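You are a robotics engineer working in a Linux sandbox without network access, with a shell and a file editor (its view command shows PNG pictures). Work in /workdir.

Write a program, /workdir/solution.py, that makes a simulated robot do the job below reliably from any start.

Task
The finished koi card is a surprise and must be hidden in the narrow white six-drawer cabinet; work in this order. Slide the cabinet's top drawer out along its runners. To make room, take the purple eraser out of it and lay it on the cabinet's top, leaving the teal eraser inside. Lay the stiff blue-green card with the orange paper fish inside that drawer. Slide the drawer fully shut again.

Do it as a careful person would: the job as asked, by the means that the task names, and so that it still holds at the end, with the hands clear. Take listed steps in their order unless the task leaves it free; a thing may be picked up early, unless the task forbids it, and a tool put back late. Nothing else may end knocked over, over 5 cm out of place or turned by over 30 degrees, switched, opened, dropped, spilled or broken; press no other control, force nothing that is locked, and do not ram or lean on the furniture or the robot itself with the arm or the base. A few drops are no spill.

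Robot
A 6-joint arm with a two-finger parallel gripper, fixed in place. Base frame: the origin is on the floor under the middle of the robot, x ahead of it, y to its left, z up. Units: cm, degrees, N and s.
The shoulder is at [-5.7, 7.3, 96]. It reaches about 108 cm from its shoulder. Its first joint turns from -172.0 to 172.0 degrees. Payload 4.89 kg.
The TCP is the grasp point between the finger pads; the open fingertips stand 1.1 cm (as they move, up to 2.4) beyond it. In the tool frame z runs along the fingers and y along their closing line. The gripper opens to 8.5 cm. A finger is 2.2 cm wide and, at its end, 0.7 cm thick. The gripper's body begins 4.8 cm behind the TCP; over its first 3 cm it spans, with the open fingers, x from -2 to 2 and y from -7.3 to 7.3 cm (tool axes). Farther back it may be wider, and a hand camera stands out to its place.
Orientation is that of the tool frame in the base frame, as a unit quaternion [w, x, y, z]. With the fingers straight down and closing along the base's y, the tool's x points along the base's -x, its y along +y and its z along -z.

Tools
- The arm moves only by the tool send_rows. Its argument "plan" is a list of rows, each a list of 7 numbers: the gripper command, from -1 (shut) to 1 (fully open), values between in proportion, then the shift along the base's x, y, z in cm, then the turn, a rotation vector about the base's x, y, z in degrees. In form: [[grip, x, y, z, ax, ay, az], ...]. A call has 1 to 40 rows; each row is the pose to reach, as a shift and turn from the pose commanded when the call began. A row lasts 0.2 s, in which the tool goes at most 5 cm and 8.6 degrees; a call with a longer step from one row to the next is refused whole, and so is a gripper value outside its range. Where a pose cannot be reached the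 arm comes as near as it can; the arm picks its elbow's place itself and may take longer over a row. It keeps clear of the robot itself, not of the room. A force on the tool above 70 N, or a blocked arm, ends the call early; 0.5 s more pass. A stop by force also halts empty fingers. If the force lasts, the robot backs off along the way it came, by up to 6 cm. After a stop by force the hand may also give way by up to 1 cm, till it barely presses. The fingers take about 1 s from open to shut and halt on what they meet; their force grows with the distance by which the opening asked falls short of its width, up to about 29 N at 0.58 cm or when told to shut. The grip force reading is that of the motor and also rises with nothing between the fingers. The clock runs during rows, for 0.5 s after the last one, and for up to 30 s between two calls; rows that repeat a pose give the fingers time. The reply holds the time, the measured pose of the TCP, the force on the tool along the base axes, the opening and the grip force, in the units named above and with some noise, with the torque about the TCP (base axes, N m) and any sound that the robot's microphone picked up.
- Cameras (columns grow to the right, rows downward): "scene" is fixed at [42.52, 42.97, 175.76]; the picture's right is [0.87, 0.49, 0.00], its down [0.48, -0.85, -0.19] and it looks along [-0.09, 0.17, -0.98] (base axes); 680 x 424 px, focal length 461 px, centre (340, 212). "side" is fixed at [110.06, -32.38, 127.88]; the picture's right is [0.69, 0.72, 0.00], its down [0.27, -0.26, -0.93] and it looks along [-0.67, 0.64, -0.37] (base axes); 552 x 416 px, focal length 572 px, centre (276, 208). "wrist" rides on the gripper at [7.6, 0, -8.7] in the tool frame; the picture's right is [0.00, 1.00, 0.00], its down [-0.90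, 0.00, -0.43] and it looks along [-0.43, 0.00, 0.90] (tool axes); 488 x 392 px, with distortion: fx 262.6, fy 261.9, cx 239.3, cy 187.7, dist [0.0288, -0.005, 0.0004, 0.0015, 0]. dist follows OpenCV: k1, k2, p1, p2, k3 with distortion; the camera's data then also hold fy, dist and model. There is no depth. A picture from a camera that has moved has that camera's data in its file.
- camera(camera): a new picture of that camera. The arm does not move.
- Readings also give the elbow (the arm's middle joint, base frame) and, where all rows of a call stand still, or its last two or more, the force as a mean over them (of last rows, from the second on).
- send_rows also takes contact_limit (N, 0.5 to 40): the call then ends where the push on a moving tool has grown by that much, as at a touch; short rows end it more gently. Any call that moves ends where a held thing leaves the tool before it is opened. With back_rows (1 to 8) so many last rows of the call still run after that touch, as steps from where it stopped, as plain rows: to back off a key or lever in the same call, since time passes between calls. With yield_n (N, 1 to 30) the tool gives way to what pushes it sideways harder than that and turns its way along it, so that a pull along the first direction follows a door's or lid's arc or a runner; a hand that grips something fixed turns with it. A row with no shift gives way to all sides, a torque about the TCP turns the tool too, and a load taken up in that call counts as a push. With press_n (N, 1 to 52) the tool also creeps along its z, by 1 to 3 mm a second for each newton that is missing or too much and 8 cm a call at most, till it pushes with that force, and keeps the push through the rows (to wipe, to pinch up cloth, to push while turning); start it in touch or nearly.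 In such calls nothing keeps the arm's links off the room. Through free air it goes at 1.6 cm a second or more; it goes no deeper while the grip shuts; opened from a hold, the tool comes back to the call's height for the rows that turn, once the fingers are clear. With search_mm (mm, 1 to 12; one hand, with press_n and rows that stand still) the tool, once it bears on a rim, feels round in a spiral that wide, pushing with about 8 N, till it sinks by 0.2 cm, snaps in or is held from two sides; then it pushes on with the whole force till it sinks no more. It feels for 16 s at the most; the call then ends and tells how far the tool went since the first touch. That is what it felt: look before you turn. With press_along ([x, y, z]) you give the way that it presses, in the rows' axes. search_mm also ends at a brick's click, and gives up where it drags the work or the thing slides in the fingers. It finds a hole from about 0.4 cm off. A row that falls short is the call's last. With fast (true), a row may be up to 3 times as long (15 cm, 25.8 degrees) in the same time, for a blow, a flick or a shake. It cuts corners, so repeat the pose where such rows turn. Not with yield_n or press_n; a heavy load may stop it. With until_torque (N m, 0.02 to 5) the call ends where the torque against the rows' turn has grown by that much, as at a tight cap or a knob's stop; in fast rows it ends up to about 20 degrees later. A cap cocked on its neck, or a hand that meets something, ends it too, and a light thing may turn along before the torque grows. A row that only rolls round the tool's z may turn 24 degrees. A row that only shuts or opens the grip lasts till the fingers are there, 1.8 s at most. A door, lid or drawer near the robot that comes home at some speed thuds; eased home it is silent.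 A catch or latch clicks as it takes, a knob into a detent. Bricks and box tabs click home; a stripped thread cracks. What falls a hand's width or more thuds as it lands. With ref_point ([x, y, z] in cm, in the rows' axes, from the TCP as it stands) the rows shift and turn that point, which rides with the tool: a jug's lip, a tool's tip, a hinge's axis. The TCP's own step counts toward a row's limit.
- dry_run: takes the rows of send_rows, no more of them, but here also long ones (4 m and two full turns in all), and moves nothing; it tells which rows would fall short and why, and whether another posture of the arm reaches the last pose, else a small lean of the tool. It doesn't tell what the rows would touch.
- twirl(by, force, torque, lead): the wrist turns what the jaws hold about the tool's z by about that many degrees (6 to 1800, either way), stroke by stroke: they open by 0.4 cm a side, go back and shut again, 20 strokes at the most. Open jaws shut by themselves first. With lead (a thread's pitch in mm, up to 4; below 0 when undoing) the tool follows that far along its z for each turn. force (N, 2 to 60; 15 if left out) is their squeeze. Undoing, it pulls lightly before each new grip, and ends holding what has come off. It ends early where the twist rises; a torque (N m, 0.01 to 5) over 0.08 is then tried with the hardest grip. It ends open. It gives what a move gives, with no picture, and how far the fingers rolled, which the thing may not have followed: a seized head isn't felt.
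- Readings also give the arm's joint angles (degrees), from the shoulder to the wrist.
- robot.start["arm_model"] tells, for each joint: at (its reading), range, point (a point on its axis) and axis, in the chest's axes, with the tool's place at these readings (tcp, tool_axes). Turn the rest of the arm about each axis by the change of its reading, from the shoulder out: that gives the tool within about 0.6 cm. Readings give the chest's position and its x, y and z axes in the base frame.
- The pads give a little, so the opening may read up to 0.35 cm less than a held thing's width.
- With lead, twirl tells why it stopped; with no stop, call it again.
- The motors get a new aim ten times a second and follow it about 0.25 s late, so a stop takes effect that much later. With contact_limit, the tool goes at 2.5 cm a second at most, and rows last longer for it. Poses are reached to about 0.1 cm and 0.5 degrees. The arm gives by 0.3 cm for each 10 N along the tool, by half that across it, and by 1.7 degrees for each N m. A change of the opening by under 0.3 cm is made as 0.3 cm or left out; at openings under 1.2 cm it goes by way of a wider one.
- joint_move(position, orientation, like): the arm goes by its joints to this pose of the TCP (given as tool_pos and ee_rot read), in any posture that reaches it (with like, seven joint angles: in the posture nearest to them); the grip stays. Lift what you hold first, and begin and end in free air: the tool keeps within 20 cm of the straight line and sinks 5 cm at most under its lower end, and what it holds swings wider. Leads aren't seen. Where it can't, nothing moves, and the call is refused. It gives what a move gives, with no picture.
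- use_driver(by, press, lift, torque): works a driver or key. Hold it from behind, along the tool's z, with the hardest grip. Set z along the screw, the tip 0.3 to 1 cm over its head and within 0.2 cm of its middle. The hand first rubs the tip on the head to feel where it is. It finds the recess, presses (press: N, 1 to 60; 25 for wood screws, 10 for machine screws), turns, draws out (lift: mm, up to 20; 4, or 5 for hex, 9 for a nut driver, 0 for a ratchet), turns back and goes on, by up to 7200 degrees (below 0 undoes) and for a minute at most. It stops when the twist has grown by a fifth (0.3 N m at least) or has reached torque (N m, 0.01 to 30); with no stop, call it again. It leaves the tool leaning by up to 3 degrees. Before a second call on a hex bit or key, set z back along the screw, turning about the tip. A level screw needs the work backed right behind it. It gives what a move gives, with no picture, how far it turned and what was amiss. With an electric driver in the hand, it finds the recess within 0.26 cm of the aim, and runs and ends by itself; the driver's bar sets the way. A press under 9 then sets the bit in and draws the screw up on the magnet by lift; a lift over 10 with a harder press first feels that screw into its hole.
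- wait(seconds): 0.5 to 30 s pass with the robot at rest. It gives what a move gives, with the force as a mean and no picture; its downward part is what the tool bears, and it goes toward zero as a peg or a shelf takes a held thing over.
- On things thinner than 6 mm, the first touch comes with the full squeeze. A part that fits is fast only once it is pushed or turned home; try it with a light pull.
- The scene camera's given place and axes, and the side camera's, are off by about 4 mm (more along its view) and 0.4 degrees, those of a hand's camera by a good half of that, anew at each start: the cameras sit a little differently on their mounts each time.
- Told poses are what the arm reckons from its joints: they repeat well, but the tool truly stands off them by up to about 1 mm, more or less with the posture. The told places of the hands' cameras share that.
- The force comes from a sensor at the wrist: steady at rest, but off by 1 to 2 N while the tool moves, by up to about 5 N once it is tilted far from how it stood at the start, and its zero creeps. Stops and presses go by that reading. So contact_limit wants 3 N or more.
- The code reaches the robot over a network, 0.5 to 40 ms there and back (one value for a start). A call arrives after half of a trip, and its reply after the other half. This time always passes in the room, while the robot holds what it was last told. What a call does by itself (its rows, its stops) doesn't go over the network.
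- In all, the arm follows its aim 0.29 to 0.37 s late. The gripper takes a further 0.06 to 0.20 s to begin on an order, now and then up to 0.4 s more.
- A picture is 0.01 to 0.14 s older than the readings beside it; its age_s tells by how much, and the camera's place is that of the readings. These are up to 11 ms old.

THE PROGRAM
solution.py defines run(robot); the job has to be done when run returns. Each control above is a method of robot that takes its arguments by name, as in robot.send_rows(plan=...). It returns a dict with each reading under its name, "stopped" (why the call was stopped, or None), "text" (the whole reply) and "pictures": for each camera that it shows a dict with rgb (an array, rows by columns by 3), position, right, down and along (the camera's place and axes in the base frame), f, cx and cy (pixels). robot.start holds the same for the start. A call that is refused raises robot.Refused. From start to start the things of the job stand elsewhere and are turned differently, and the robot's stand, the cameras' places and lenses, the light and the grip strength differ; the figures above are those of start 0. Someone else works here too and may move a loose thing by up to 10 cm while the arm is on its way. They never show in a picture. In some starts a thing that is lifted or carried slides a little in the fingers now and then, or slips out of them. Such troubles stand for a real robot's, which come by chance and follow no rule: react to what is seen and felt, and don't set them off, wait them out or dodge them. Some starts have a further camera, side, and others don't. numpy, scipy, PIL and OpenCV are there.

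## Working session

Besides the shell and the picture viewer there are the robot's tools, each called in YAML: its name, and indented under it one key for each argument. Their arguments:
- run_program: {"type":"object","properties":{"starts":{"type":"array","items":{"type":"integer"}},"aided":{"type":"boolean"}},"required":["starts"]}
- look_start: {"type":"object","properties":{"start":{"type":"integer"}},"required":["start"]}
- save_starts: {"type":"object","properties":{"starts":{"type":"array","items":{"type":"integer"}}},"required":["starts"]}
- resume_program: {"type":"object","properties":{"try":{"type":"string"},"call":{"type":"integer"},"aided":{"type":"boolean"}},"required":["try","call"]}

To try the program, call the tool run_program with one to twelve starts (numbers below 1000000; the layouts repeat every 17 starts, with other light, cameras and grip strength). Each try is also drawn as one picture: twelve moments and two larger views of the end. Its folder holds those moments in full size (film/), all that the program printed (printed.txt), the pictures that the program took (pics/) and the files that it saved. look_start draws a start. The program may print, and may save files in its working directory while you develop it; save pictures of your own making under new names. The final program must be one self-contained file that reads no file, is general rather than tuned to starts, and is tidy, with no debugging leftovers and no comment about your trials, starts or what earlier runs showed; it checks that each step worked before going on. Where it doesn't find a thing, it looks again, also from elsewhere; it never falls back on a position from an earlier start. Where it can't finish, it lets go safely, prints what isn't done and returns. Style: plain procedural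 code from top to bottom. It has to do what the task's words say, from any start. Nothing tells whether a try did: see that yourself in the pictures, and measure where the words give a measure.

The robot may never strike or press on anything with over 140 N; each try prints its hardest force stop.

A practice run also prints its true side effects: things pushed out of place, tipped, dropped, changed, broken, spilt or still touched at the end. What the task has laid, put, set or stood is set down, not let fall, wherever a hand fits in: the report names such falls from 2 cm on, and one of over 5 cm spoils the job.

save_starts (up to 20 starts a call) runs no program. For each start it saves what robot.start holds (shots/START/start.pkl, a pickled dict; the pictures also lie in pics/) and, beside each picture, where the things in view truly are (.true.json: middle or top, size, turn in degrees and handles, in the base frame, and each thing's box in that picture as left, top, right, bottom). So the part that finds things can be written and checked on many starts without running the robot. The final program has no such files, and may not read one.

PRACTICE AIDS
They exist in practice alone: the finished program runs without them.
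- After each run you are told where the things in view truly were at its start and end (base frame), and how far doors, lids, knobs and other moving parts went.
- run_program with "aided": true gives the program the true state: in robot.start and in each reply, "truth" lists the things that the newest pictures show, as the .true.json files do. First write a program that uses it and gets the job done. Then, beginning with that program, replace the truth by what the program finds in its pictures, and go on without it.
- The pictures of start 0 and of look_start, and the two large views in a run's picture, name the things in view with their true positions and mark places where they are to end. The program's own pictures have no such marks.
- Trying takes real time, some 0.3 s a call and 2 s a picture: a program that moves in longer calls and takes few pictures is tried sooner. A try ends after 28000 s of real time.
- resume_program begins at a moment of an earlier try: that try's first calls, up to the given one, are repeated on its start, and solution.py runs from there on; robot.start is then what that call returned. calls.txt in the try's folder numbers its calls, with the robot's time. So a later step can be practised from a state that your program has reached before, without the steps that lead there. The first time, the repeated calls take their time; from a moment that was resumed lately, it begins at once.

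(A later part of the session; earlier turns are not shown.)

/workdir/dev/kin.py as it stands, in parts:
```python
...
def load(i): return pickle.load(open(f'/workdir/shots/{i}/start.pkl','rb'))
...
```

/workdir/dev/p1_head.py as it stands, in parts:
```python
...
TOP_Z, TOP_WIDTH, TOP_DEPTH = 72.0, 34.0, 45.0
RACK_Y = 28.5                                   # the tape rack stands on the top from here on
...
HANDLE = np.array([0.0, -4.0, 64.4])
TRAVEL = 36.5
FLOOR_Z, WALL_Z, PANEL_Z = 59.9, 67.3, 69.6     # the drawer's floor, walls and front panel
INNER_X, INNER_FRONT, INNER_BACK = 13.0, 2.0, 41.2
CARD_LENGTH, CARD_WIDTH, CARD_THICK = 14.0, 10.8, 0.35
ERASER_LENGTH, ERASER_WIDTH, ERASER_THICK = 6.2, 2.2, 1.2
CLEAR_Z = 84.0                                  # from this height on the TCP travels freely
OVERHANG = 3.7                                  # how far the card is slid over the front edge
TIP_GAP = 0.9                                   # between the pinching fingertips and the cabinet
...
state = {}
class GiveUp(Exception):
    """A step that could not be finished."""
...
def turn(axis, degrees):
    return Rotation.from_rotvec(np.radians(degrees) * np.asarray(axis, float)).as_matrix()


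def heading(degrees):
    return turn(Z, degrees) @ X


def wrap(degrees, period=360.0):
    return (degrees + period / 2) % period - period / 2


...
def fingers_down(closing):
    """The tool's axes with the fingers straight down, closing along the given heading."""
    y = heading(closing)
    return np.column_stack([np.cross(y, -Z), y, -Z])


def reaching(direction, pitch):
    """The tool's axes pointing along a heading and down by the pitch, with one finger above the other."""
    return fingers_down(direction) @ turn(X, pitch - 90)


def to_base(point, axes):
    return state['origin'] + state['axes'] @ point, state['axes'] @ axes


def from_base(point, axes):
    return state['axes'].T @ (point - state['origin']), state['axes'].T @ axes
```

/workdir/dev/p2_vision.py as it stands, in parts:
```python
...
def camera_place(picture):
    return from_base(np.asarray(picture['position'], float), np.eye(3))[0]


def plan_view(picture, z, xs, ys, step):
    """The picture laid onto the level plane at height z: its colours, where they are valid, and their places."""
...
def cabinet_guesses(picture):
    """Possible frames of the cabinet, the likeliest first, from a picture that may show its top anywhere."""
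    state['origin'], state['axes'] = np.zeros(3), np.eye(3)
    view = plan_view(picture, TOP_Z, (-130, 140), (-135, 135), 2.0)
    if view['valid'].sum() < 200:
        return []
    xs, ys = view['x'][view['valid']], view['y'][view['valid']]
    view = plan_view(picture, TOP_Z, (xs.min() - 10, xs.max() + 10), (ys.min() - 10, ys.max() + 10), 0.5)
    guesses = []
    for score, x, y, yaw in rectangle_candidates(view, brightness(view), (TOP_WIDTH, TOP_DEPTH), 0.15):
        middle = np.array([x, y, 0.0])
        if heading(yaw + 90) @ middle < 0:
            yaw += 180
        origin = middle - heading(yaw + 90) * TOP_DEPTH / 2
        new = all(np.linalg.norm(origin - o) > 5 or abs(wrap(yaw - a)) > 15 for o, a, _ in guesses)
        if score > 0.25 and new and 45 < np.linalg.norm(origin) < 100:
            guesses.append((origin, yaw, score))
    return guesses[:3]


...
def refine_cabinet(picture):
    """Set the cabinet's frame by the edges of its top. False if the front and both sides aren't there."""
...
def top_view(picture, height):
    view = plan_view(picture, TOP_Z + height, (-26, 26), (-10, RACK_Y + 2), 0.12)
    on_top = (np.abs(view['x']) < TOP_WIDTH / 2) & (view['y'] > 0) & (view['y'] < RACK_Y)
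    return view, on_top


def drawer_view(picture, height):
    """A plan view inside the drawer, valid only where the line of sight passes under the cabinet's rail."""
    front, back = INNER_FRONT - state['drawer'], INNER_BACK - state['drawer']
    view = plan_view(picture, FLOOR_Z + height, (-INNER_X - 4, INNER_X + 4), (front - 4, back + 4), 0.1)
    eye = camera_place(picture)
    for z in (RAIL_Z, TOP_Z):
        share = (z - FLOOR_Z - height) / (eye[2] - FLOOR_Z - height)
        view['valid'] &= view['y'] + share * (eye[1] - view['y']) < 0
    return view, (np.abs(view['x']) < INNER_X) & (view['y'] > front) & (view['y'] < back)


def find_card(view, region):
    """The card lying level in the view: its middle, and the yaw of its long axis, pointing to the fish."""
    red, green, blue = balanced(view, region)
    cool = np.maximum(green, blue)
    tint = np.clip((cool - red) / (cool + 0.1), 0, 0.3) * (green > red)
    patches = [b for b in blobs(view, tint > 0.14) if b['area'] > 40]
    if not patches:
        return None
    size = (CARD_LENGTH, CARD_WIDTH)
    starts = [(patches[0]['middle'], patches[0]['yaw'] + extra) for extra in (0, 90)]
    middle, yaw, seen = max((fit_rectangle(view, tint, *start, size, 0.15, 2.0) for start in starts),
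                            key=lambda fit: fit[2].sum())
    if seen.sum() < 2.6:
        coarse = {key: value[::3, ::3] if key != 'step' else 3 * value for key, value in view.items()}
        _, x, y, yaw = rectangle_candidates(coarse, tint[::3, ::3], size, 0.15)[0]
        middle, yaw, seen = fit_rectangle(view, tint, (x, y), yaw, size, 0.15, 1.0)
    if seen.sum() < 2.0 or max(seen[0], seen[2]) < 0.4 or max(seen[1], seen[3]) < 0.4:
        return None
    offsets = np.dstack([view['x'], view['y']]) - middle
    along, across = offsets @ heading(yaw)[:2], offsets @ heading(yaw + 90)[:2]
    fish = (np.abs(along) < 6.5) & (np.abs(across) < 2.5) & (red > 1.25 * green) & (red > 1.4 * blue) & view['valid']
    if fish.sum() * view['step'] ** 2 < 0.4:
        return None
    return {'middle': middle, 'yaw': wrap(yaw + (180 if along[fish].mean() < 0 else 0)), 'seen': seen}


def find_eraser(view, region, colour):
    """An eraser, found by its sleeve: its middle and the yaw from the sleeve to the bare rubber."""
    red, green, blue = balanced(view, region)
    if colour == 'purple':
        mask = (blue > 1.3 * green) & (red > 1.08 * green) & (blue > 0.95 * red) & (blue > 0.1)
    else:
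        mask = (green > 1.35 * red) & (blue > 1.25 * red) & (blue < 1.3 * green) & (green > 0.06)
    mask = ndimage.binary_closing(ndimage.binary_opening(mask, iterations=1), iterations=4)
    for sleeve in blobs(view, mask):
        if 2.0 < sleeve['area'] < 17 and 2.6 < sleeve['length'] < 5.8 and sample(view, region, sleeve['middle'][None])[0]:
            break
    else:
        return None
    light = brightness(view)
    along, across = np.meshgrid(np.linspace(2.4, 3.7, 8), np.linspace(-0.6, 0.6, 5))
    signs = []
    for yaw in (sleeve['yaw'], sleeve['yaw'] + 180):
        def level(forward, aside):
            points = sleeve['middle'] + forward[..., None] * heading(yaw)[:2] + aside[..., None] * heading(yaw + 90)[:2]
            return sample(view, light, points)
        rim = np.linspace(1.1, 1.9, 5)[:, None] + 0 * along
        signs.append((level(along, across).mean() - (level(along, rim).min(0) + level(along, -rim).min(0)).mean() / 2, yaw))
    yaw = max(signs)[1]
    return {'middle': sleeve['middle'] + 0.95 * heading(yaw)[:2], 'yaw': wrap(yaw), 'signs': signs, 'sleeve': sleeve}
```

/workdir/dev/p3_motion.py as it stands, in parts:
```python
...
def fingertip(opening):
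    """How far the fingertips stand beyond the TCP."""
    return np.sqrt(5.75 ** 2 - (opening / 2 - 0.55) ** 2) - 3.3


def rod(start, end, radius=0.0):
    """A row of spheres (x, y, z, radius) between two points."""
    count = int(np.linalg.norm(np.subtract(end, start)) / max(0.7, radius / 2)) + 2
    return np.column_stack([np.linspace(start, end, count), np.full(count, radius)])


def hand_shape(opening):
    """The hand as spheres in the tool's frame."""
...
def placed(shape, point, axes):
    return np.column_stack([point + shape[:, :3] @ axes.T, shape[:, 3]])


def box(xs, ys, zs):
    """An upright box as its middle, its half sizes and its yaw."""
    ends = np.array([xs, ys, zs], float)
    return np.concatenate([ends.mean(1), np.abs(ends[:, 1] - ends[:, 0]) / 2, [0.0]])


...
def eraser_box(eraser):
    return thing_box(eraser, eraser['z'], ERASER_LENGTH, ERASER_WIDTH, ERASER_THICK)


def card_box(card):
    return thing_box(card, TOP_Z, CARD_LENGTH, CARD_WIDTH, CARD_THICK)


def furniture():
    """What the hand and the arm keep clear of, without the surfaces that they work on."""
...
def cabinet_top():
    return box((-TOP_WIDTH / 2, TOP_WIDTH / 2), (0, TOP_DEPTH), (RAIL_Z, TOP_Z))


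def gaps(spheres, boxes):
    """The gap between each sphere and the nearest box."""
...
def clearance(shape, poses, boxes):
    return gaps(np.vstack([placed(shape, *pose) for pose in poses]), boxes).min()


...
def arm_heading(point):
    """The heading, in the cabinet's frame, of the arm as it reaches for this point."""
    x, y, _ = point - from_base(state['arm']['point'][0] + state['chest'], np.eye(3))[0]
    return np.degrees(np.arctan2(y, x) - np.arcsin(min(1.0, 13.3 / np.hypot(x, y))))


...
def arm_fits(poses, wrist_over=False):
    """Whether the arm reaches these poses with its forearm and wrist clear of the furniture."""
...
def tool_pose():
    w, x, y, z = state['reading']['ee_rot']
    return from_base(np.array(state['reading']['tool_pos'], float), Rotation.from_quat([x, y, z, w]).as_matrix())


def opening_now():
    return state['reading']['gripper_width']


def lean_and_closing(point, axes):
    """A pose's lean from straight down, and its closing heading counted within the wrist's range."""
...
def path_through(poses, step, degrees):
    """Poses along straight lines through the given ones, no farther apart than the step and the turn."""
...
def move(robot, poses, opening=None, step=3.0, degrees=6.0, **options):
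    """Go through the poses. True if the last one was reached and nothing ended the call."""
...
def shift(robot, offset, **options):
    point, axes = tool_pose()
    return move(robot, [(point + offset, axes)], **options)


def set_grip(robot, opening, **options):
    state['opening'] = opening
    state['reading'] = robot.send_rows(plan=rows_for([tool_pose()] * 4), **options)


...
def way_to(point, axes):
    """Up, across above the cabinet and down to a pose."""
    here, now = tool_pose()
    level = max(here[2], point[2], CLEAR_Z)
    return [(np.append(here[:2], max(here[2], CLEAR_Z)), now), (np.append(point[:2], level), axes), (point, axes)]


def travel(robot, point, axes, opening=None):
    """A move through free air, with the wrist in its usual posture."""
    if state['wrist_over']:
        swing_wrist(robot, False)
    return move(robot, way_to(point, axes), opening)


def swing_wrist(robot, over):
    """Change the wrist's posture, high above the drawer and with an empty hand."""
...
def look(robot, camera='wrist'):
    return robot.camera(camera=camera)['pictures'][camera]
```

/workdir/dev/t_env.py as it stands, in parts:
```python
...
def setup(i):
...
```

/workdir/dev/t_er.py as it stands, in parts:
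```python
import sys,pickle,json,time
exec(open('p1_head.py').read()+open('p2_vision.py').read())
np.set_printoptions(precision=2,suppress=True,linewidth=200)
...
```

```bash
cd /workdir/dev; python3 - <<'E'
s=open('p2_vision.py').read()
s=s.replace('''    """Possible frames of the cabinet, the likeliest first, from a picture that may show its top anywhere."""
    state['origin'], state['axes'] = np.zeros(3), np.eye(3)
''','''    """Where the cabinet may stand, the likeliest first, as (origin, yaw) in the frame now in use."""
''')
s=s.replace("for o, a, _ in guesses)","for o, a in guesses)").replace("guesses.append((origin, yaw, score))","guesses.append((origin, yaw))")
s=s.replace("""    return {'middle': middle, 'yaw': wrap(yaw + (180 if along[fish].mean() < 0 else 0)), 'seen': seen}""",
"""    return {'middle': middle, 'yaw': wrap(yaw + (180 if along[fish].mean() < 0 else 0)), 'fish': abs(along[fish].mean())}""")
s=s.replace("""'yaw': wrap(yaw), 'signs': signs, 'sleeve': sleeve}""","""'yaw': wrap(yaw), 'z': view['floor']}""")
s=s.replace("""    view = plan_view(picture, TOP_Z + height, (-26, 26), (-10, RACK_Y + 2), 0.12)
""","""    view = dict(plan_view(picture, TOP_Z + height, (-26, 26), (-10, RACK_Y + 2), 0.12), floor=TOP_Z)
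""")
s=s.replace("""    eye = camera_place(picture)
""","""    view['floor'], eye = FLOOR_Z, camera_place(picture)
""")
s=s.replace("coarse = {key: value[::3, ::3] if key != 'step' else 3 * value for key, value in view.items()}","coarse = dict({key: view[key][::3, ::3] for key in ('valid', 'x', 'y')}, step=3 * view['step'])")
s+='''def drawer_seen_out(picture):
    """How far the drawer stands out, by the bright upper edge of its front panel; None if that isn't seen."""
    view = plan_view(picture, PANEL_Z, (-13.5, 13.5), (-TRAVEL - 5, 8), 0.1)
    flanks = np.abs(view['x'][0]) > 7
    rows = view['valid'][:, flanks].all(1)
    if rows.sum() < 50:
        return None
    ys, profile = view['y'][rows, 0], np.median(view['rgb'].min(-1)[rows][:, flanks], 1)
    bright = np.flatnonzero(profile > 0.88 * profile.max())
    if bright[0] < 8:
        return None
    first = max(1, bright[0] - 15)
    return -ys[first + np.gradient(profile)[first:bright[0] + 2].argmax()]


'''
open('p2_vision.py','w').write(s)
E
cat > p4_task.py <<'E'
# ---------------------------------------------------------------- looking round

def look_at_top(robot):
    travel(robot, np.array([0.0, 1.0, 100.0]), fingers_down(180), 8.5)
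    return look(robot)


def look_in_drawer(robot):
    travel(robot, np.array([0.0, -21.0, 94.0]), turn(X, -8) @ fingers_down(180), 8.5)
    return look(robot)


def other_views(robot, y):
    """Pictures of the cabinet round this y, by the fixed camera and by the hand's camera from several places."""
    yield look(robot, 'scene')
    for x, back, z, lean, closing in ((7, 4, 96, 0, 180), (-7, 4, 96, 0, 180), (0, 12, 88, 15, 180), (-4, 0, 100, 0, 90)):
        travel(robot, np.array([x, min(y - back, 4.0), z], float), turn(X, lean) @ fingers_down(closing), 8.5)
        yield look(robot)


def find_cabinet(robot):
    for swing in (0, -30, 55, -50):
        state['origin'], state['axes'] = np.zeros(3), np.eye(3)
        if swing:
            point, axes = tool_pose()
            aside = turn(Z, swing) @ np.append(point[:2] * 48 / np.linalg.norm(point[:2]), 104)
            travel(robot, aside, turn(Z, swing) @ axes)
        picture = look(robot, 'scene')
        for origin, yaw in cabinet_guesses(picture):
            state['origin'], state['axes'] = origin, turn(Z, yaw)
            if swing == 0 and find_card(*top_view(picture, CARD_THICK)) is None:
                continue
            close = look_at_top(robot)
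            if refine_cabinet(close) and refine_cabinet(close):
                state['card'] = find_card(*top_view(close, CARD_THICK))
                return
    raise GiveUp('the cabinet was not found')


def card_on_top(robot):
    """The card as it now lies on the cabinet, or None. Also notes where the purple eraser lies there."""
    picture = look_at_top(robot)
    state['eraser'] = find_eraser(*top_view(picture, ERASER_THICK / 2), 'purple')
    state['card'] = find_card(*top_view(picture, CARD_THICK))
    if state['card'] is not None and state['card']['middle'][1] < 0:
        state['card'] = None
    return state['card']


def note_drawer(picture):
    """Note how far the drawer is out and where the teal eraser lies in it."""
    out = drawer_seen_out(picture)
    if out is not None and abs(out - state['drawer']) > 0.8:
        state['drawer'] = min(max(out, 0.0), TRAVEL)
    state['teal'] = find_eraser(*drawer_view(picture, ERASER_THICK / 2), 'teal') or state['teal']


# ---------------------------------------------------------------- the drawer

def handle_pose(out, lean, pitch=None):
    """The grip on the handle: flat near the cabinet, steeper near the robot."""
    if pitch is None:
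        pitch = np.interp(out, (4, 24), (46, 65))
    axes = reaching(90, pitch) @ turn(Y, lean)
    return HANDLE - out * Y - 0.8 * axes[:, 2], axes


def way_off_handle(out, lean):
    point, axes = handle_pose(out, lean)
    back = point - np.interp(out, (4, 24), (9.0, 2.6)) * axes[:, 2]
    return [(back, axes), (back + 6 * Z, axes), (np.array([0.0, max(back[1], -28.0), CLEAR_Z]), axes)]


def handle_path(start, end, lean):
    return [handle_pose(out, lean) for out in np.linspace(start, end, 8)]


def choose_lean(robot, out):
    """The least sideways lean of the hand with which the arm clears its own stand when the drawer is out."""
    while out > 20:
        for lean in (0, 10, 18, 26):
            path = handle_path(0, out, lean) + way_off_handle(out, lean)
            if arm_fits(path[:1]) and in_reach(robot, path):
                return lean, out
        out -= 3
    raise GiveUp('the arm cannot follow the drawer')


def take_handle(robot, lean):
    way = way_off_handle(state['drawer'], lean)
    travel(robot, *way[2], 3.2)
    move(robot, [way[1], way[0]], step=2.0)
    if move(robot, [handle_pose(state['drawer'], lean)], step=0.5, contact_limit=8):
        set_grip(robot, 0.0, yield_n=4)
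        if 0.7 < opening_now() < 1.8:
            return True
    leave_handle(robot, lean)
    return False


def leave_handle(robot, lean):
    set_grip(robot, 3.2)
    way = way_off_handle(state['drawer'], lean)
    offset = tool_pose()[0] - handle_pose(state['drawer'], lean)[0]
    move(robot, [(way[0][0] + np.clip(offset, -1, 1), way[0][1])], step=1.0)
    move(robot, way[1:], step=2.0)


def slide_drawer(robot, out, lean, limit, step):
    """With the handle in the hand, slide the drawer till it is so far out or resists. True if it got there."""
    offset = tool_pose()[0] - handle_pose(state['drawer'], lean)[0]
    path = [(point + offset, axes) for point, axes in handle_path(state['drawer'], out, lean)[1:]]
    arrived = move(robot, path, step=step, contact_limit=limit)
    point, axes = tool_pose()
    state['drawer'] = HANDLE[1] - (point - offset + 0.8 * axes[:, 2])[1]
    return arrived


def open_drawer(robot):
    state['lean'], out = choose_lean(robot, TRAVEL - 0.3)
    for _ in range(4):
        if take_handle(robot, state['lean']):
            if state['drawer'] < 0.5:
                slide_drawer(robot, -1.0, state['lean'], 6, 0.15)
                state['drawer'], state['shut_at'] = 0.0, tool_pose()[0][1]
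            if slide_drawer(robot, out - 1.5, state['lean'], 25, 0.8):
                slide_drawer(robot, out, state['lean'], 8, 0.2)
            leave_handle(robot, state['lean'])
        if state['drawer'] < 15:
            picture = look_at_top(robot)
            if state['drawer'] < 0.5:
                refine_cabinet(picture)
        else:
            picture = look_in_drawer(robot)
        note_drawer(picture)
        if state['drawer'] > out - 2.0:
            return picture
    raise GiveUp('the drawer did not come out')


def shut_drawer(robot):
    for _ in range(4):
        home = False
        if take_handle(robot, state['lean']):
            if state['drawer'] < 2.0 or slide_drawer(robot, 1.5, state['lean'], 20, 0.8):
                resisted = not slide_drawer(robot, -1.2, state['lean'], 12, 0.15)
                home = resisted and tool_pose()[0][1] > state['shut_at'] - 0.3
            leave_handle(robot, state['lean'])
        seen = drawer_seen_out(look_at_top(robot) if state['drawer'] < 15 else look_in_drawer(robot))
        if home and (seen is None or seen < 0.4):
            return
        if seen is not None:
            state['drawer'] = max(seen, 0.0)
    raise GiveUp('the drawer did not shut')


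# ---------------------------------------------------------------- the eraser

def standing_on(place, z, axes, openings):
    """The TCP with the pads round a place on a surface at height z, and the fingertips just off that surface."""
    lowest = min((hand_shape(opening)[:, :3] @ axes[2]).min() for opening in openings)
    height = 0.25 - lowest
    return np.append(place, z + 0.6) + axes[:, 2] * (height - 0.6) / axes[2, 2]


def eraser_grips():
    """Ways to grip an eraser, the plainest first: (cost, turn from its axis, offset along it, pitch, roll, opening)."""
    grips = []
    for skew, offset, pitch, roll, opening in itertools.product(
            (0, 14, -14, 26, -26), (0, 1, -1, 1.8, -1.8), (0, 12, -12, 24, -24, 35, -35, 45, -45), (0, 10, -10), (4.6, 3.6)):
        if opening - 0.6 > ERASER_WIDTH / np.cos(np.radians(skew)) + 2.2 * np.tan(np.radians(abs(skew))):
            cost = abs(skew) / 12 + abs(offset) + abs(pitch) / 16 + abs(roll) / 4 + 2 * (4.6 - opening)
            grips += [(cost, side + skew, offset, pitch, roll, opening) for side in (90, 270)]
    for side, pitch, roll in itertools.product((0, 180), (0, 12, -12, 24, -24, 35, -35, 45, -45), (0, 4, -4)):
        grips.append((3 + abs(pitch) / 16 + abs(roll) / 3, side, 0, pitch, roll, 8.2))
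    return sorted(grips)


def plan_eraser_grip(robot, eraser, others):
    """The way down to the eraser that leaves the hand most room, with the opening, the width and the pitch."""
    boxes = furniture() + [cabinet_top()] * (eraser['z'] < TOP_Z) + others
    options = []
    for cost, side, offset, pitch, roll, opening in eraser_grips():
        width = ERASER_LENGTH if opening > ERASER_LENGTH else ERASER_WIDTH
        axes = fingers_down(eraser['yaw'] + side) @ turn(X, roll) @ turn(Y, pitch)
        place = eraser['middle'] + offset * heading(eraser['yaw'])[:2]
        point = standing_on(place, eraser['z'], axes, (opening, width))
        shape = hand_shape(opening)
        gap = clearance(shape, [(point, axes)], boxes)
        if gap < 0.1:
            continue
        hover = point + axes[:, 2] * 2.4 / axes[2, 2]
        held = placed(rod((-2.2, 0, 0.6), (2.2, 0, 0.6), 1.1), np.append(eraser['middle'], eraser['z']), turn(Z, eraser['yaw']))
        held[:, :3] = (held[:, :3] - point) @ axes
        inward = np.zeros(3)
        if eraser['z'] < TOP_Z:
            inward[:2] = np.clip(place, (-7, 10 - state['drawer']), (7, -9)) - place
        for shaft in (hover, hover + inward / 2, hover + inward):
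            way = [(np.append(shaft[:2], CLEAR_Z), axes), (shaft, axes), (hover, axes), (point, axes)]
            path = path_through(way, 1.2, 10)
            room = min(gap, clearance(shape, path, boxes), clearance(held, path[:-2], boxes) + 0.3)
            if room > 0.1:
                options.append((cost + 12 * max(0.0, 1.2 - room), len(options), way, opening, width, pitch))
            if room > 1.2:
                break
        if sum(option[0] < cost for option in options) >= 12:
            break
    for _, _, way, opening, width, pitch in sorted(options)[:40]:
        if arm_fits(way) and in_reach(robot, way_to(*way[0]) + way[1:]):
            return {'way': way, 'opening': opening, 'width': width, 'pitch': pitch}
    return None


def eraser_in(picture, z):
    view = top_view if z == TOP_Z else drawer_view
    return find_eraser(*view(picture, ERASER_THICK / 2), 'purple')


def pick_eraser(robot, eraser, grip):
    """True if the eraser is in the hand, lifted clear of the drawer."""
    high, shaft, hover, (point, axes) = grip['way']
    travel(robot, *high, grip['opening'])
    low = (shaft[0] + 3 * Z, axes)
    ready = move(robot, [(np.append(shaft[0][:2], max(low[0][2], 74.0)), axes)], step=2.0)
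    ready = ready and move(robot, [shaft, hover], step=1.0, contact_limit=7)
    seen = eraser_in(look(robot), eraser['z']) if ready else None
    if seen is not None:
        moved = (seen['middle'] - 0.95 * heading(seen['yaw'])[:2]) - (eraser['middle'] - 0.95 * heading(eraser['yaw'])[:2])
        across = heading(eraser['yaw'] + 90)
        if np.linalg.norm(moved) < 1.2 and abs(wrap(seen['yaw'] - eraser['yaw'], 180)) < 15:
            point = point + across * (across[:2] @ moved)
            if not move(robot, [(point, axes)], step=0.3, contact_limit=4):
                shift(robot, 0.15 * Z)
            if tool_pose()[0][2] < point[2] + 0.65:
                set_grip(robot, 0.0)
    holding = state['opening'] == 0 and 0.7 < opening_now() < grip['opening'] - 0.3
    if not holding and state['opening'] == 0:
        set_grip(robot, grip['opening'])
    state['held_at'] = tool_pose()[0][2] - eraser['z']
    top = (np.append(shaft[0][:2], TOP_Z + 2.5 + state['held_at']), axes)
    way = [hover, shaft, top] if ready else [(np.append(tool_pose()[0][:2], top[0][2]), axes)]
    return move(robot, way, step=1.2) and holding and opening_now() > 0.7


def plan_eraser_place(grip, card):
    """A pose that sets the held eraser on the cabinet's top, well inside its edges and out of the card's way."""
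    here = tool_pose()
    closing = lean_and_closing(*here)[1]
    routes = [route_boxes(route) for route in card_routes(card, [])[:25]] if card else []
    spots = []
    for x, y in itertools.product(np.arange(-11.0, 11.1, 2.0), np.arange(6.0, 22.1, 2.0)):
        sphere = np.array([[x, y, TOP_Z, 4.2]])
        room = max((gaps(sphere, boxes)[0] for boxes in routes), default=2.0)
        spots.append((-min(room, 2.0) + 0.04 * np.hypot(x, y - 13), x, y))
    shape = hand_shape(grip['opening'])
    for _, x, y in sorted(spots):
        for change in (0, 30, -30, 60, -60, 90, -90, 130, -130, 180):
            axes = fingers_down(closing + change) @ turn(Y, grip['pitch'])
            point = np.append((x, y), TOP_Z + 0.6) + axes[:, 2] * (state['held_at'] - 0.6) / axes[2, 2]
            above = (point + 2.5 * Z, axes)
            if arm_fits([above, (point, axes), (point + 6 * Z, axes)]):
                path = path_through([here, above], 3.0, 15.0)
                if clearance(shape, path + [(point, axes)], furniture()) > 0.8 and arm_fits(path[::3]):
                    return point, axes
    raise GiveUp('no place for the eraser is in reach')


def lay_eraser(robot, grip):
    point, axes = plan_eraser_place(grip, state['card'])
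    if move(robot, [(point + 2.5 * Z, axes)], step=1.5, degrees=5.0) and opening_now() > 0.7:
        move(robot, [(point - 0.5 * Z, axes)], step=0.2, contact_limit=3.5)
    set_grip(robot, grip['opening'])
    shift(robot, 3 * Z, step=1.0)


def seek_eraser(robot, picture):
    """The purple eraser, in the drawer or else on the cabinet."""
    eraser = eraser_in(picture, FLOOR_Z)
    if eraser is None:
        card_on_top(robot)
        eraser = state['eraser']
    if eraser is None:
        for picture in itertools.chain(other_views(robot, -14), other_views(robot, 12)):
            eraser = eraser_in(picture, FLOOR_Z) or eraser_in(picture, TOP_Z)
            if eraser is not None:
                break
        else:
            raise GiveUp('the purple eraser was not found')
    return eraser


def lies_well(eraser, card):
    """Whether the eraser lies wholly on the cabinet's top and off the card."""
    if eraser is None or eraser['z'] < TOP_Z:
        return False
    ends = placed(rod((-2.0, 0, 0), (2.0, 0, 0), 1.1), np.append(eraser['middle'], TOP_Z), turn(Z, eraser['yaw']))
    inside = np.abs(ends[:, 0]).max() < TOP_WIDTH / 2 - 1.1 and ends[:, 1].min() > 1.1
    return inside and (card is None or gaps(ends, [card_box(card)]).min() > -0.2)


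def take_out_eraser(robot, picture):
    for _ in range(7):
        eraser = seek_eraser(robot, picture)
        if lies_well(eraser, state['card']):
            return
        others = [eraser_box(state['teal'])] if state['teal'] else []
        if state['card'] and eraser['z'] < TOP_Z:
            others.append(card_box(state['card']))
        grip = plan_eraser_grip(robot, eraser, others)
        if grip is None:
            raise GiveUp('the hand has no room to grip the purple eraser')
        if pick_eraser(robot, eraser, grip):
            lay_eraser(robot, grip)
            card_on_top(robot)
            if lies_well(state['eraser'], state['card']):
                return
        picture = look_in_drawer(robot)
        note_drawer(picture)
    raise GiveUp('the purple eraser could not be laid on the cabinet')


# ---------------------------------------------------------------- sliding the card to the edge

def route_boxes(route):
    return [card_box({'middle': place[:2], 'yaw': place[2]}) for place in route]


def card_outline(place):
    corners = [(x * CARD_LENGTH / 2, y * CARD_WIDTH / 2, 0) for x, y in ((1, 1), (-1, 1), (-1, -1), (1, -1), (1, 1))]
    outline = np.vstack([rod(start, end) for start, end in zip(corners, corners[1:])])
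    return placed(outline, np.append(place[:2], TOP_Z + 0.2), turn(Z, place[2]))


def card_routes(card, boxes):
    """Routes of (x, y, yaw) that bring a long side of the card to the front edge, the best first."""
    start, change = card['middle'], wrap(-card['yaw'], 180)
    boxes = boxes + [box((-TOP_WIDTH / 2, TOP_WIDTH / 2), (RACK_Y, TOP_DEPTH), (TOP_Z, TOP_Z + 2))]
    wanted = min(1.2, gaps(card_outline([*start, card['yaw']]), boxes).min())
    shares = np.linspace(0, 1, 13)
    routes = []
    for x, (first, last) in itertools.product((-8.5, -5.0, -1.5, 2.0, 5.0), ((0, 1), (0.5, 1), (0, 0.5))):
        end = np.array([x, 5.5])
        for via in ((start + end) / 2, np.array([x, start[1]]), np.array([start[0], end[1]])):
            places = [np.interp(shares, (0, 0.5, 1), (start[k], via[k], end[k])) for k in (0, 1)]
            route = np.column_stack(places + [card['yaw'] + change * np.interp(shares, (first, last), (0, 1))])
            route = np.vstack([route, [x, CARD_WIDTH / 2 - OVERHANG, route[-1, 2]]])
            room = gaps(np.vstack([card_outline(place) for place in route]), boxes).min()
            length = np.linalg.norm(via - start) + np.linalg.norm(end - via)
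            routes.append((30 * max(0.0, wanted - room) + length + 0.3 * abs(x + 2), len(routes), route))
    return [route for _, _, route in sorted(routes)]


def plan_press(card, route):
    """Poses with both fingertips on the card, off the fish and over the cabinet, that take it along the route."""
    tips = np.array([(x * 1.2, y * 2.6, 0) for x in (-1, 1) for y in (-1, -0.6, 0.6, 1)])
    fish = box((card['fish'] - 2.6, card['fish'] + 2.8), (-1.8, 1.8), (-1, 1))
    change = route[-1, 2] - route[0, 2]
    easy = arm_heading(np.append(card['middle'], 0)) + 90 - change / 3
    options = []
    for along, across, skew, pitch in itertools.product(np.arange(-4, 5.1, 1.0), np.arange(-4, 4.1, 0.5),
                                                        (0, 25, -25, 50, -50, 75, -75, 100), (0, 18, 32, 45)):
        options.append((np.hypot(along, across) + abs(skew) / 25 + pitch / 8, along, across, skew, pitch))
    shape = hand_shape(3.6)
    for _, along, across, skew, pitch in sorted(options):
        on_card = (along, across, 0) + tips @ turn(Z, easy + skew - 90 - card['yaw']).T
        if (np.abs(on_card[:, :2]) > (CARD_LENGTH / 2 - 0.6, CARD_WIDTH / 2 - 0.6)).any():
            continue
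        if gaps(np.column_stack([on_card, np.zeros(len(tips))]), [fish]).min() < 0.8:
            continue
        on_top = np.vstack([np.append(place[:2], 0) + on_card @ turn(Z, place[2]).T for place in route])
        if np.abs(on_top[:, 0]).max() > TOP_WIDTH / 2 - 0.8 or on_top[:, 1].min() < 0.8:
            continue
        poses = []
        for place in route:
            closing = easy + skew + place[2] - card['yaw']
            axes = fingers_down(closing) @ turn(Y, -pitch) if pitch < 35 else fingers_down(closing - 180) @ turn(Y, pitch)
            lowest = np.array([-1.1 * np.sign(round(axes[2, 0], 3)), 0, fingertip(3.6)])
            spot = np.append(place[:2], TOP_Z + CARD_THICK) + turn(Z, place[2]) @ (along, across, 0)
            poses.append((spot - axes @ lowest, axes))
        if arm_fits([poses[0], (poses[0][0] + 7 * Z, poses[0][1])] + poses[2::3] + poses[-1:]):
            if clearance(shape, poses, furniture()) > 0.8:
                return poses
    return None


def drag_card(robot, card, poses):
    """Press the fingertips on the card and draw it through the poses, unless it has been moved meanwhile."""
    point, axes = poses[0]
    travel(robot, point + 7 * Z, axes, 8.5)
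    picture = look(robot)
    seen = find_card(*top_view(picture, CARD_THICK))
    if seen is not None and (np.linalg.norm(seen['middle'] - card['middle']) > 1.2 or abs(wrap(seen['yaw'] - card['yaw'])) > 10):
        return
    set_grip(robot, 3.6)
    move(robot, [(point + 1.2 * Z, axes)], step=1.5)
    touched = not move(robot, [(point - 0.6 * Z, axes)], step=0.2, contact_limit=4)
    rise = (tool_pose()[0] - point)[2]
    if touched and abs(rise) < 0.5:
        move(robot, [(p + rise * Z, a) for p, a in poses[1:]], step=0.7, degrees=3.5, press_n=7, press_along=[0, 0, -1])
    shift(robot, 3 * Z, step=0.8)


def overhang(card):
    return CARD_WIDTH / 2 - card['middle'][1]


def lined_up(card, degrees):
    return abs(wrap(card['yaw'], 180)) < degrees and -10.0 < card['middle'][0] < 6.5


def ready_to_pinch(card):
    return lined_up(card, 7) and abs(overhang(card) - OVERHANG) < 0.5


def slide_card(robot, card):
    """One stroke toward the front edge: first into line with it, then over it."""
    if lined_up(card, 15) and card['middle'][1] < 7.5:
        end = [np.clip(card['middle'][0], -8.5, 5.0), CARD_WIDTH / 2 - OVERHANG, card['yaw'] + wrap(-card['yaw'], 180)]
        routes = [np.linspace([*card['middle'], card['yaw']], end, 5)]
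    else:
        routes = [route[:-1] for route in card_routes(card, [eraser_box(state['eraser'])] if state['eraser'] else [])[:2]]
        routes.append(np.column_stack([routes[0][:7, :2], np.full(7, card['yaw'])]))
    for route in routes:
        poses = plan_press(card, route)
        if poses is not None:
            return drag_card(robot, card, poses)
    raise GiveUp('the card is out of reach')


# ---------------------------------------------------------------- laying the card in the drawer

def pinch_card(robot, card):
    """Pinch the overhanging side from the front. Gives how deep the card is between the fingers, or None."""
    if not state['wrist_over']:
        swing_wrist(robot, True)
    x = card['middle'][0]
    move(robot, [(np.array([x + 5, -5.0, 86.0]), reaching(90, 55))], 8.5)
    seen = find_card(*top_view(look(robot), CARD_THICK))
    if seen is None or np.linalg.norm(seen['middle'] - card['middle']) > 1.3 or abs(wrap(seen['yaw'] - card['yaw'])) > 10:
        return None
    depth = min(overhang(card) - TIP_GAP, 3.0)
    axes = reaching(90 + wrap(card['yaw'], 180), 8)
    far = np.append(card['middle'], TOP_Z + CARD_THICK / 2) + heading(90 + wrap(card['yaw'], 180)) * CARD_WIDTH / 2
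    point = far - axes[:, 2] * (CARD_WIDTH - depth + fingertip(0)) + 0.1 * Z
    before = point - (depth + 1.5) * Y - 0.6 * Z
    move(robot, [(before + 7 * Z, axes), (before + 2 * Z, axes)], 5.0, step=2.0)
    if move(robot, [(before, axes), (point - 0.6 * Z, axes), (point, axes)], step=0.5, contact_limit=5):
        set_grip(robot, 2.0)
        set_grip(robot, 0.0)
        return depth
    move(robot, [(before, axes), (before + 7 * Z, axes)], step=1.0)
    return None


def laying_poses(middle, direction, pitch, depth):
    """Poses that stand the card's far side on the drawer's floor and lower its near side on the lower finger."""
    forward = heading(direction)
    far = np.append(middle, FLOOR_Z) + forward * CARD_WIDTH / 2

    def under_edge(slope, inside, opening):
        axes = reaching(direction, pitch)
        edge = far - CARD_WIDTH * reaching(direction, slope)[:, 2]
        return edge + axes[:, 2] * (inside - fingertip(opening)) + axes[:, 1] * opening / 2, axes

    last = np.degrees(np.arcsin((0.85 + 1.8 * np.sin(np.radians(pitch))) / CARD_WIDTH))
    poses = [under_edge(pitch, depth, CARD_THICK)]
    poses += [under_edge(*values, 4.0) for values in np.linspace((pitch - 10, depth), (last, 1.8), 4)]
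    point, axes = poses[-1]
    corner = np.array([0, -2.0, fingertip(4.0)])
    steeper = reaching(direction, pitch + 12)
    return poses + [(point + axes @ corner - 2.8 * forward - 0.1 * Z - steeper @ corner, steeper)]


def plan_laying(depth):
    teal = [eraser_box(state['teal'])] if state['teal'] else []
    front, back = INNER_FRONT - state['drawer'], -1.5
    options = itertools.product((0, 45, 90), (45, 55, 65), np.arange(-6.0, 6.1, 1.0), np.arange(front + 7, back - 6, 1.0))
    best = None
    for direction, pitch, x, y in sorted(options, key=lambda o: o[0] / 45 + (o[1] - 45) / 5 + abs(o[2] - 4) / 4 + abs(o[3] - front - 11) / 4):
        outline = card_outline((x, y, direction + 90)) - [0, 0, TOP_Z - FLOOR_Z, 0]
        room = min(INNER_X - np.abs(outline[:, 0]).max(), outline[:, 1].min() - front, back - outline[:, 1].max())
        if teal:
            under = np.append(state['teal']['middle'], [TOP_Z, 0])[None]
            room = min(room, gaps(outline, teal).min(), gaps(under, route_boxes([(x, y, direction + 90)]))[0] * 5)
        if best is not None and room <= best[0]:
            continue
        poses = laying_poses(np.array([x, y]), direction, pitch, depth)
        rising = [(point + height * Z, axes) for point, axes in (poses[0], poses[-1]) for height in (3, 6, 9, 12)]
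        room = min(room, clearance(hand_shape(4.0), poses + rising, furniture() + [cabinet_top()] + teal) + 1.0)
        if (best is None or room > best[0]) and arm_fits(poses + rising[3::4], True):
            best = room, poses
            if room >= 2.0:
                break
    if best is None or best[0] < 0.3:
        raise GiveUp('the drawer has no room for the card')
    return best[1]


def lay_card(robot, poses):
    """Carry the pinched card over the drawer and lay it down. False if it left the fingers on the way."""
    point, axes = tool_pose()
    raised = reaching(90, 15)
    over = (np.append(poses[0][0][:2], poses[0][0][2] + PANEL_Z + 1.5 - FLOOR_Z), poses[0][1])
    way = [(point + 2 * Z, axes), (np.array([0.0, -15.0, 77.0]), raised), over]
    if not move(robot, way, step=1.2, degrees=4.0):
        return False
    point, axes = poses[0]
    if move(robot, [(point + 1.2 * Z, axes)], step=1.0, contact_limit=4):
        move(robot, [(point - 0.1 * Z, axes)], step=0.15, contact_limit=3)
    set_grip(robot, 1.6)
    move(robot, poses[1:2], 4.0, step=0.2)
    move(robot, poses[2:], step=0.4, degrees=2.0, contact_limit=8)
    shift(robot, 5 * Z, step=1.0)
    shift(robot, 14 * Z)
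    return True


def card_in_drawer(picture):
    return find_card(*drawer_view(picture, CARD_THICK))


def hide_card(robot):
    card = state['card'] or card_on_top(robot)
    for _ in range(12):
        if card is None:
            raise GiveUp('the card was not found')
        if not ready_to_pinch(card):
            slide_card(robot, card)
            card = card_on_top(robot)
            continue
        note_drawer(look_in_drawer(robot))
        poses = plan_laying(min(overhang(card) - TIP_GAP, 3.0))
        if pinch_card(robot, card) is not None:
            lay_card(robot, poses)
            picture = look_in_drawer(robot)
            if card_in_drawer(picture) is not None:
                return note_drawer(picture)
        card = card_on_top(robot)
    raise GiveUp('the card could not be laid in the drawer')


# ---------------------------------------------------------------- the job

def run(robot):
    state.clear()
    state.update(origin=np.zeros(3), axes=np.eye(3), reading=robot.start, opening=8.5, wrist_over=False,
                 chest=np.array(robot.start['chest position'], float),
                 arm={key: np.array(value, float) for key, value in robot.start['arm_model'].items()},
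                 drawer=0.0, card=None, eraser=None, teal=None)
    try:
        find_cabinet(robot)
        picture = open_drawer(robot)
        take_out_eraser(robot, picture)
        hide_card(robot)
        shut_drawer(robot)
        print('Done: the eraser lies on the cabinet and the card is shut in the top drawer.')
    except GiveUp as reason:
        print('Not done:', reason)
E
cat > p9_debug.py <<'E'


import pickle as _pk, sys as _sys, time as _time
_run = run
class _Log:
    def __init__(s, r): s.r = r; s.start = r.start; s.Refused = r.Refused; s.n = 0; s.f = open('log.txt', 'w')
    def __getattr__(s, name):
        def call(**kw):
            s.n += 1
            fr = _sys._getframe(1); names = []
            while fr and fr.f_code.co_name != 'run':
                names.append(fr.f_code.co_name); fr = fr.f_back
            who = '<'.join(n for n in names if n not in ('move', 'look'))[:44]
            r = getattr(s.r, name)(**kw)
            line = f'{s.n:3d} {name[:4]} {who}'
            if 'tool_pos' in r:
                p = from_base(np.array(r['tool_pos']), np.eye(3))[0]; F = state['axes'].T @ r['force']
                line += f" t{r['time_s']:.0f} p({p[0]:.1f},{p[1]:.2f},{p[2]:.2f}) F({F[0]:.0f},{F[1]:.0f},{F[2]:.1f}) w{r['gripper_width']} g{r['finger_force']:.0f}"
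                if r['stopped']: line += ' STOP ' + r['stopped'][:90]
                for k in r:
                    if 'sound' in k or 'heard' in k or 'short' in k: line += f' [{k}: {r[k]}]'
            elif name == 'dry_run': line += ' ' + r['text'][:90]
            elif name == 'camera':
                _pk.dump({'pic': r['pictures'][kw['camera']], 'state': {k: v for k, v in state.items()}, 'truth': r.get('truth')}, open(f'c{s.n}.pkl', 'wb'))
                for t in r.get('truth') or []:
                    if t['name'] in ('eraser', 'koi slider card'):
                        p = from_base(np.array(t['centre']), np.eye(3))[0]
                        line += f" {t['name'][:3]}({p[0]:.1f},{p[1]:.1f},{p[2]:.1f},{wrap(t['yaw'] - np.degrees(np.arctan2(state['axes'][1, 0], state['axes'][0, 0]))):.0f},t{t['tilt']})"
            s.f.write(line + '\n'); s.f.flush()
            return r
        return call
def run(robot):
    _run(_Log(robot))
E
cat > build.sh <<'E'
cd /workdir/dev; cat p1_head.py p2_vision.py p3_motion.py p4_task.py > ../solution.py; if [ "$1" = debug ]; then cat p9_debug.py >> ../solution.py; fi; python3 -m py_compile ../solution.py
E
cat > t_plan.py <<'E'
exec(open('/workdir/dev/t_env.py').read())
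in_reach=lambda r,p: True
def setpose(p,a):
    p,a=to_base(p,a); x,y,z,w=Rotation.from_matrix(a).as_quat(); state['reading']={'tool_pos':p,'ee_rot':[w,x,y,z]}
if __name__=='__main__':
  for i in range(17):
    card,pu,te=setup(i); state.update(card=card,teal=te); setpose(np.array([0,-21,94.]),fingers_down(180))
    pt=pickle.load(open(f'/workdir/data/top_{i}.pkl','rb'))['pictures']['wrist']
    t=time.time(); g=plan_eraser_grip(None,pu,[eraser_box(te),card_box(card)]); t1=time.time()-t
    line=f"{i} shut {drawer_seen_out(pt):.1f} fish {find_card(*top_view(pt,.35))['fish']:.1f} grip {t1:.1f}s "
    if g is None: print(line,'NONE'); continue
    line+=f"w{g['opening']} p{g['pitch']} c{lean_and_closing(*g['way'][3])[1]:.0f} gap {clearance(hand_shape(g['opening']),path_through(g['way'],1,5),furniture()+[cabinet_top()]):.1f}"
    state['held_at']=g['way'][3][0][2]-FLOOR_Z; setpose(np.append(g['way'][0][0][:2],TOP_Z+2.5+state['held_at']),g['way'][0][1])
    t=time.time(); p,a=plan_eraser_place(g,card); line+=f" | place {time.time()-t:.1f}s {p[:2]} card {card['middle']} {card['yaw']:.0f}"
    er={'middle':p[:2],'yaw':lean_and_closing(p,a)[1]+90,'z':TOP_Z}
    t=time.time(); R=card_routes(card,[eraser_box(er)])[0]; po=plan_press(card,R[:-1])
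    line+=f" x{R[-1,0]} gap {gaps(np.vstack([card_outline(q) for q in R]),[eraser_box(er)]).min():.1f} press {time.time()-t:.1f}s "+('NONE' if po is None else f"tilt {np.linalg.norm(lean_and_closing(*po[0])[0]):.0f}")
    t=time.time(); L=plan_laying(2.8); line+=f" | lay {time.time()-t:.1f}s {L[0][0]} {L[0][1][:,2]}"
    print(line)
E
python3 t_plan.py
```

```text
0 shut -0.3 fish 4.1 grip 0.1s w4.6 p0 c127 gap 3.5 | place 0.5s [-9. 12.] card [9.1 6.7] 145 x5.0 gap 4.4 press 0.1s tilt 0 | lay 0.0s [  3.14 -23.3   67.4 ] [ 0.71  0.   -0.71]
1 shut -0.3 fish 4.2 grip 0.1s w4.6 p0 c75 gap 1.2 | place 0.1s [ 9. 12.] card [-4.  15.1] 56 x-5.0 gap 1.2 press 0.1s tilt 0 | lay 0.0s [  3.14 -23.3   67.4 ] [ 0.71  0.   -0.71]
2 shut -0.6 fish 3.9 grip 1.3s w4.6 p24 c258 gap 1.9 | place 0.1s [-4.01 18.21] card [5.7 5.8] -84 x5.0 gap 3.8 press 0.1s tilt 0 | lay 0.0s [  3.14 -23.3   67.4 ] [ 0.71  0.   -0.71]
3 shut -0.4 fish 4.4 grip 0.1s w4.6 p0 c254 gap 2.5 | place 0.1s [5. 8.] card [-4.2 19.2] 110 x-8.5 gap 1.5 press 0.1s tilt 0 | lay 0.0s [  3.14 -23.3   67.4 ] [ 0.71  0.   -0.71]
4 shut -0.5 fish 4.1 grip 0.3s w4.6 p-12 c283 gap 2.0 | place 0.1s [ 3.46 15.86] card [-10.2  15.5] -178 x-8.5 gap 2.5 press 0.1s tilt 0 | lay 0.0s [  3.14 -23.3   67.4 ] [ 0.71  0.   -0.71]
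5 shut 0.1 fish 4.1 grip 0.5s w4.6 p24 c120 gap 1.9 | place 0.1s [11.51 11.11] card [-2.7 15.5] 177 x-1.5 gap 3.7 press 0.1s tilt 0 | lay 0.0s [  3.14 -23.3   67.4 ] [ 0.71  0.   -0.71]
6 shut -0.3 fish 4.2 grip 3.5s w8.2 p-45 c216 gap 0.5 | place 0.1s [-3.98 16.59] card [3.46 7.3 ] 118 x5.0 gap 1.5 press 0.1s tilt 0 | lay 0.0s [  3.14 -23.3   67.4 ] [ 0.71  0.   -0.71]
7 shut -0.3 fish 4.4 grip 0.1s w4.6 p0 c31 gap 3.1 | place 0.1s [-1. 18.] card [9.7 8. ] 63 x5.0 gap 3.9 press 0.1s tilt 0 | lay 0.0s [  3.14 -23.3   67.4 ] [ 0.71  0.   -0.71]
8 shut -0.6 fish 4.0 grip 0.1s w4.6 p0 c263 gap 3.2 | place 0.3s [ 7. 16.] card [-6.4  8.8] -13 x-5.0 gap 3.5 press 0.1s tilt 0 | lay 0.0s [  3.14 -23.3   67.4 ] [ 0.71  0.   -0.71]
9 shut -0.5 fish 4.0 grip 0.1s w4.6 p0 c308 gap 4.7 | place 0.1s [-9. 12.] card [5.1 9.8] -79 x5.0 gap 2.9 press 0.1s tilt 0 | lay 0.0s [  3.14 -23.3   67.4 ] [ 0.71  0.   -0.71]
10 shut -0.5 fish 4.0 grip 0.3s w4.6 p12 c191 gap 1.4 | place 0.1s [-11.09   8.47] card [-0.1 17.3] 26 x2.0 gap 4.1 press 0.4s tilt 18 | lay 0.0s [  3.14 -23.3   67.4 ] [ 0.71  0.   -0.71]
11 shut -0.4 fish 4.3 grip 0.1s w4.6 p0 c270 gap 5.4 | place 0.4s [-9. 12.] card [11.2 19.1] 115 x5.0 gap 3.9 press 0.8s tilt 18 | lay 0.0s [  3.14 -23.3   67.4 ] [ 0.71  0.   -0.71]
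12 shut -0.5 fish 4.2 grip 0.2s w4.6 p-12 c62 gap 2.0 | place 0.1s [ 0.58 20.22] card [-4.9  7.6] 76 x-5.0 gap 4.8 press 0.1s tilt 0 | lay 0.0s [  3.14 -23.3   67.4 ] [ 0.71  0.   -0.71]
13 shut -0.4 fish 4.2 grip 0.1s w4.6 p0 c106 gap 3.0 | place 0.3s [ 9. 12.] card [-1.3  6.4] 113 x-5.0 gap 2.5 press 0.1s tilt 0 | lay 0.0s [  3.14 -23.3   67.4 ] [ 0.71  0.   -0.71]
14 shut -0.5 fish 3.9 grip 0.1s w4.6 p0 c255 gap 2.8 | place 0.1s [-7. 18.] card [ 3.8 11.9] -113 x2.0 gap 3.7 press 0.1s tilt 0 | lay 0.0s [  3.14 -23.3   67.4 ] [ 0.71  0.   -0.71]
15 shut -0.5 fish 3.9 grip 0.1s w4.6 p0 c41 gap 4.5 | place 0.1s [-11.   6.] card [ 0.4 14.4] -170 x2.0 gap 2.8 press 0.4s tilt 0 | lay 0.0s [  3.14 -23.3   67.4 ] [ 0.71  0.   -0.71]
16 shut -0.2 fish 4.1 grip 0.1s w4.6 p0 c234 gap 4.2 | place 0.1s [-1. 18.] card [10.8  6.1] -180 x5.0 gap 4.1 press 0.1s tilt 0 | lay 0.0s [  3.14 -23.3   67.4 ] [ 0.71  0.   -0.71]
```

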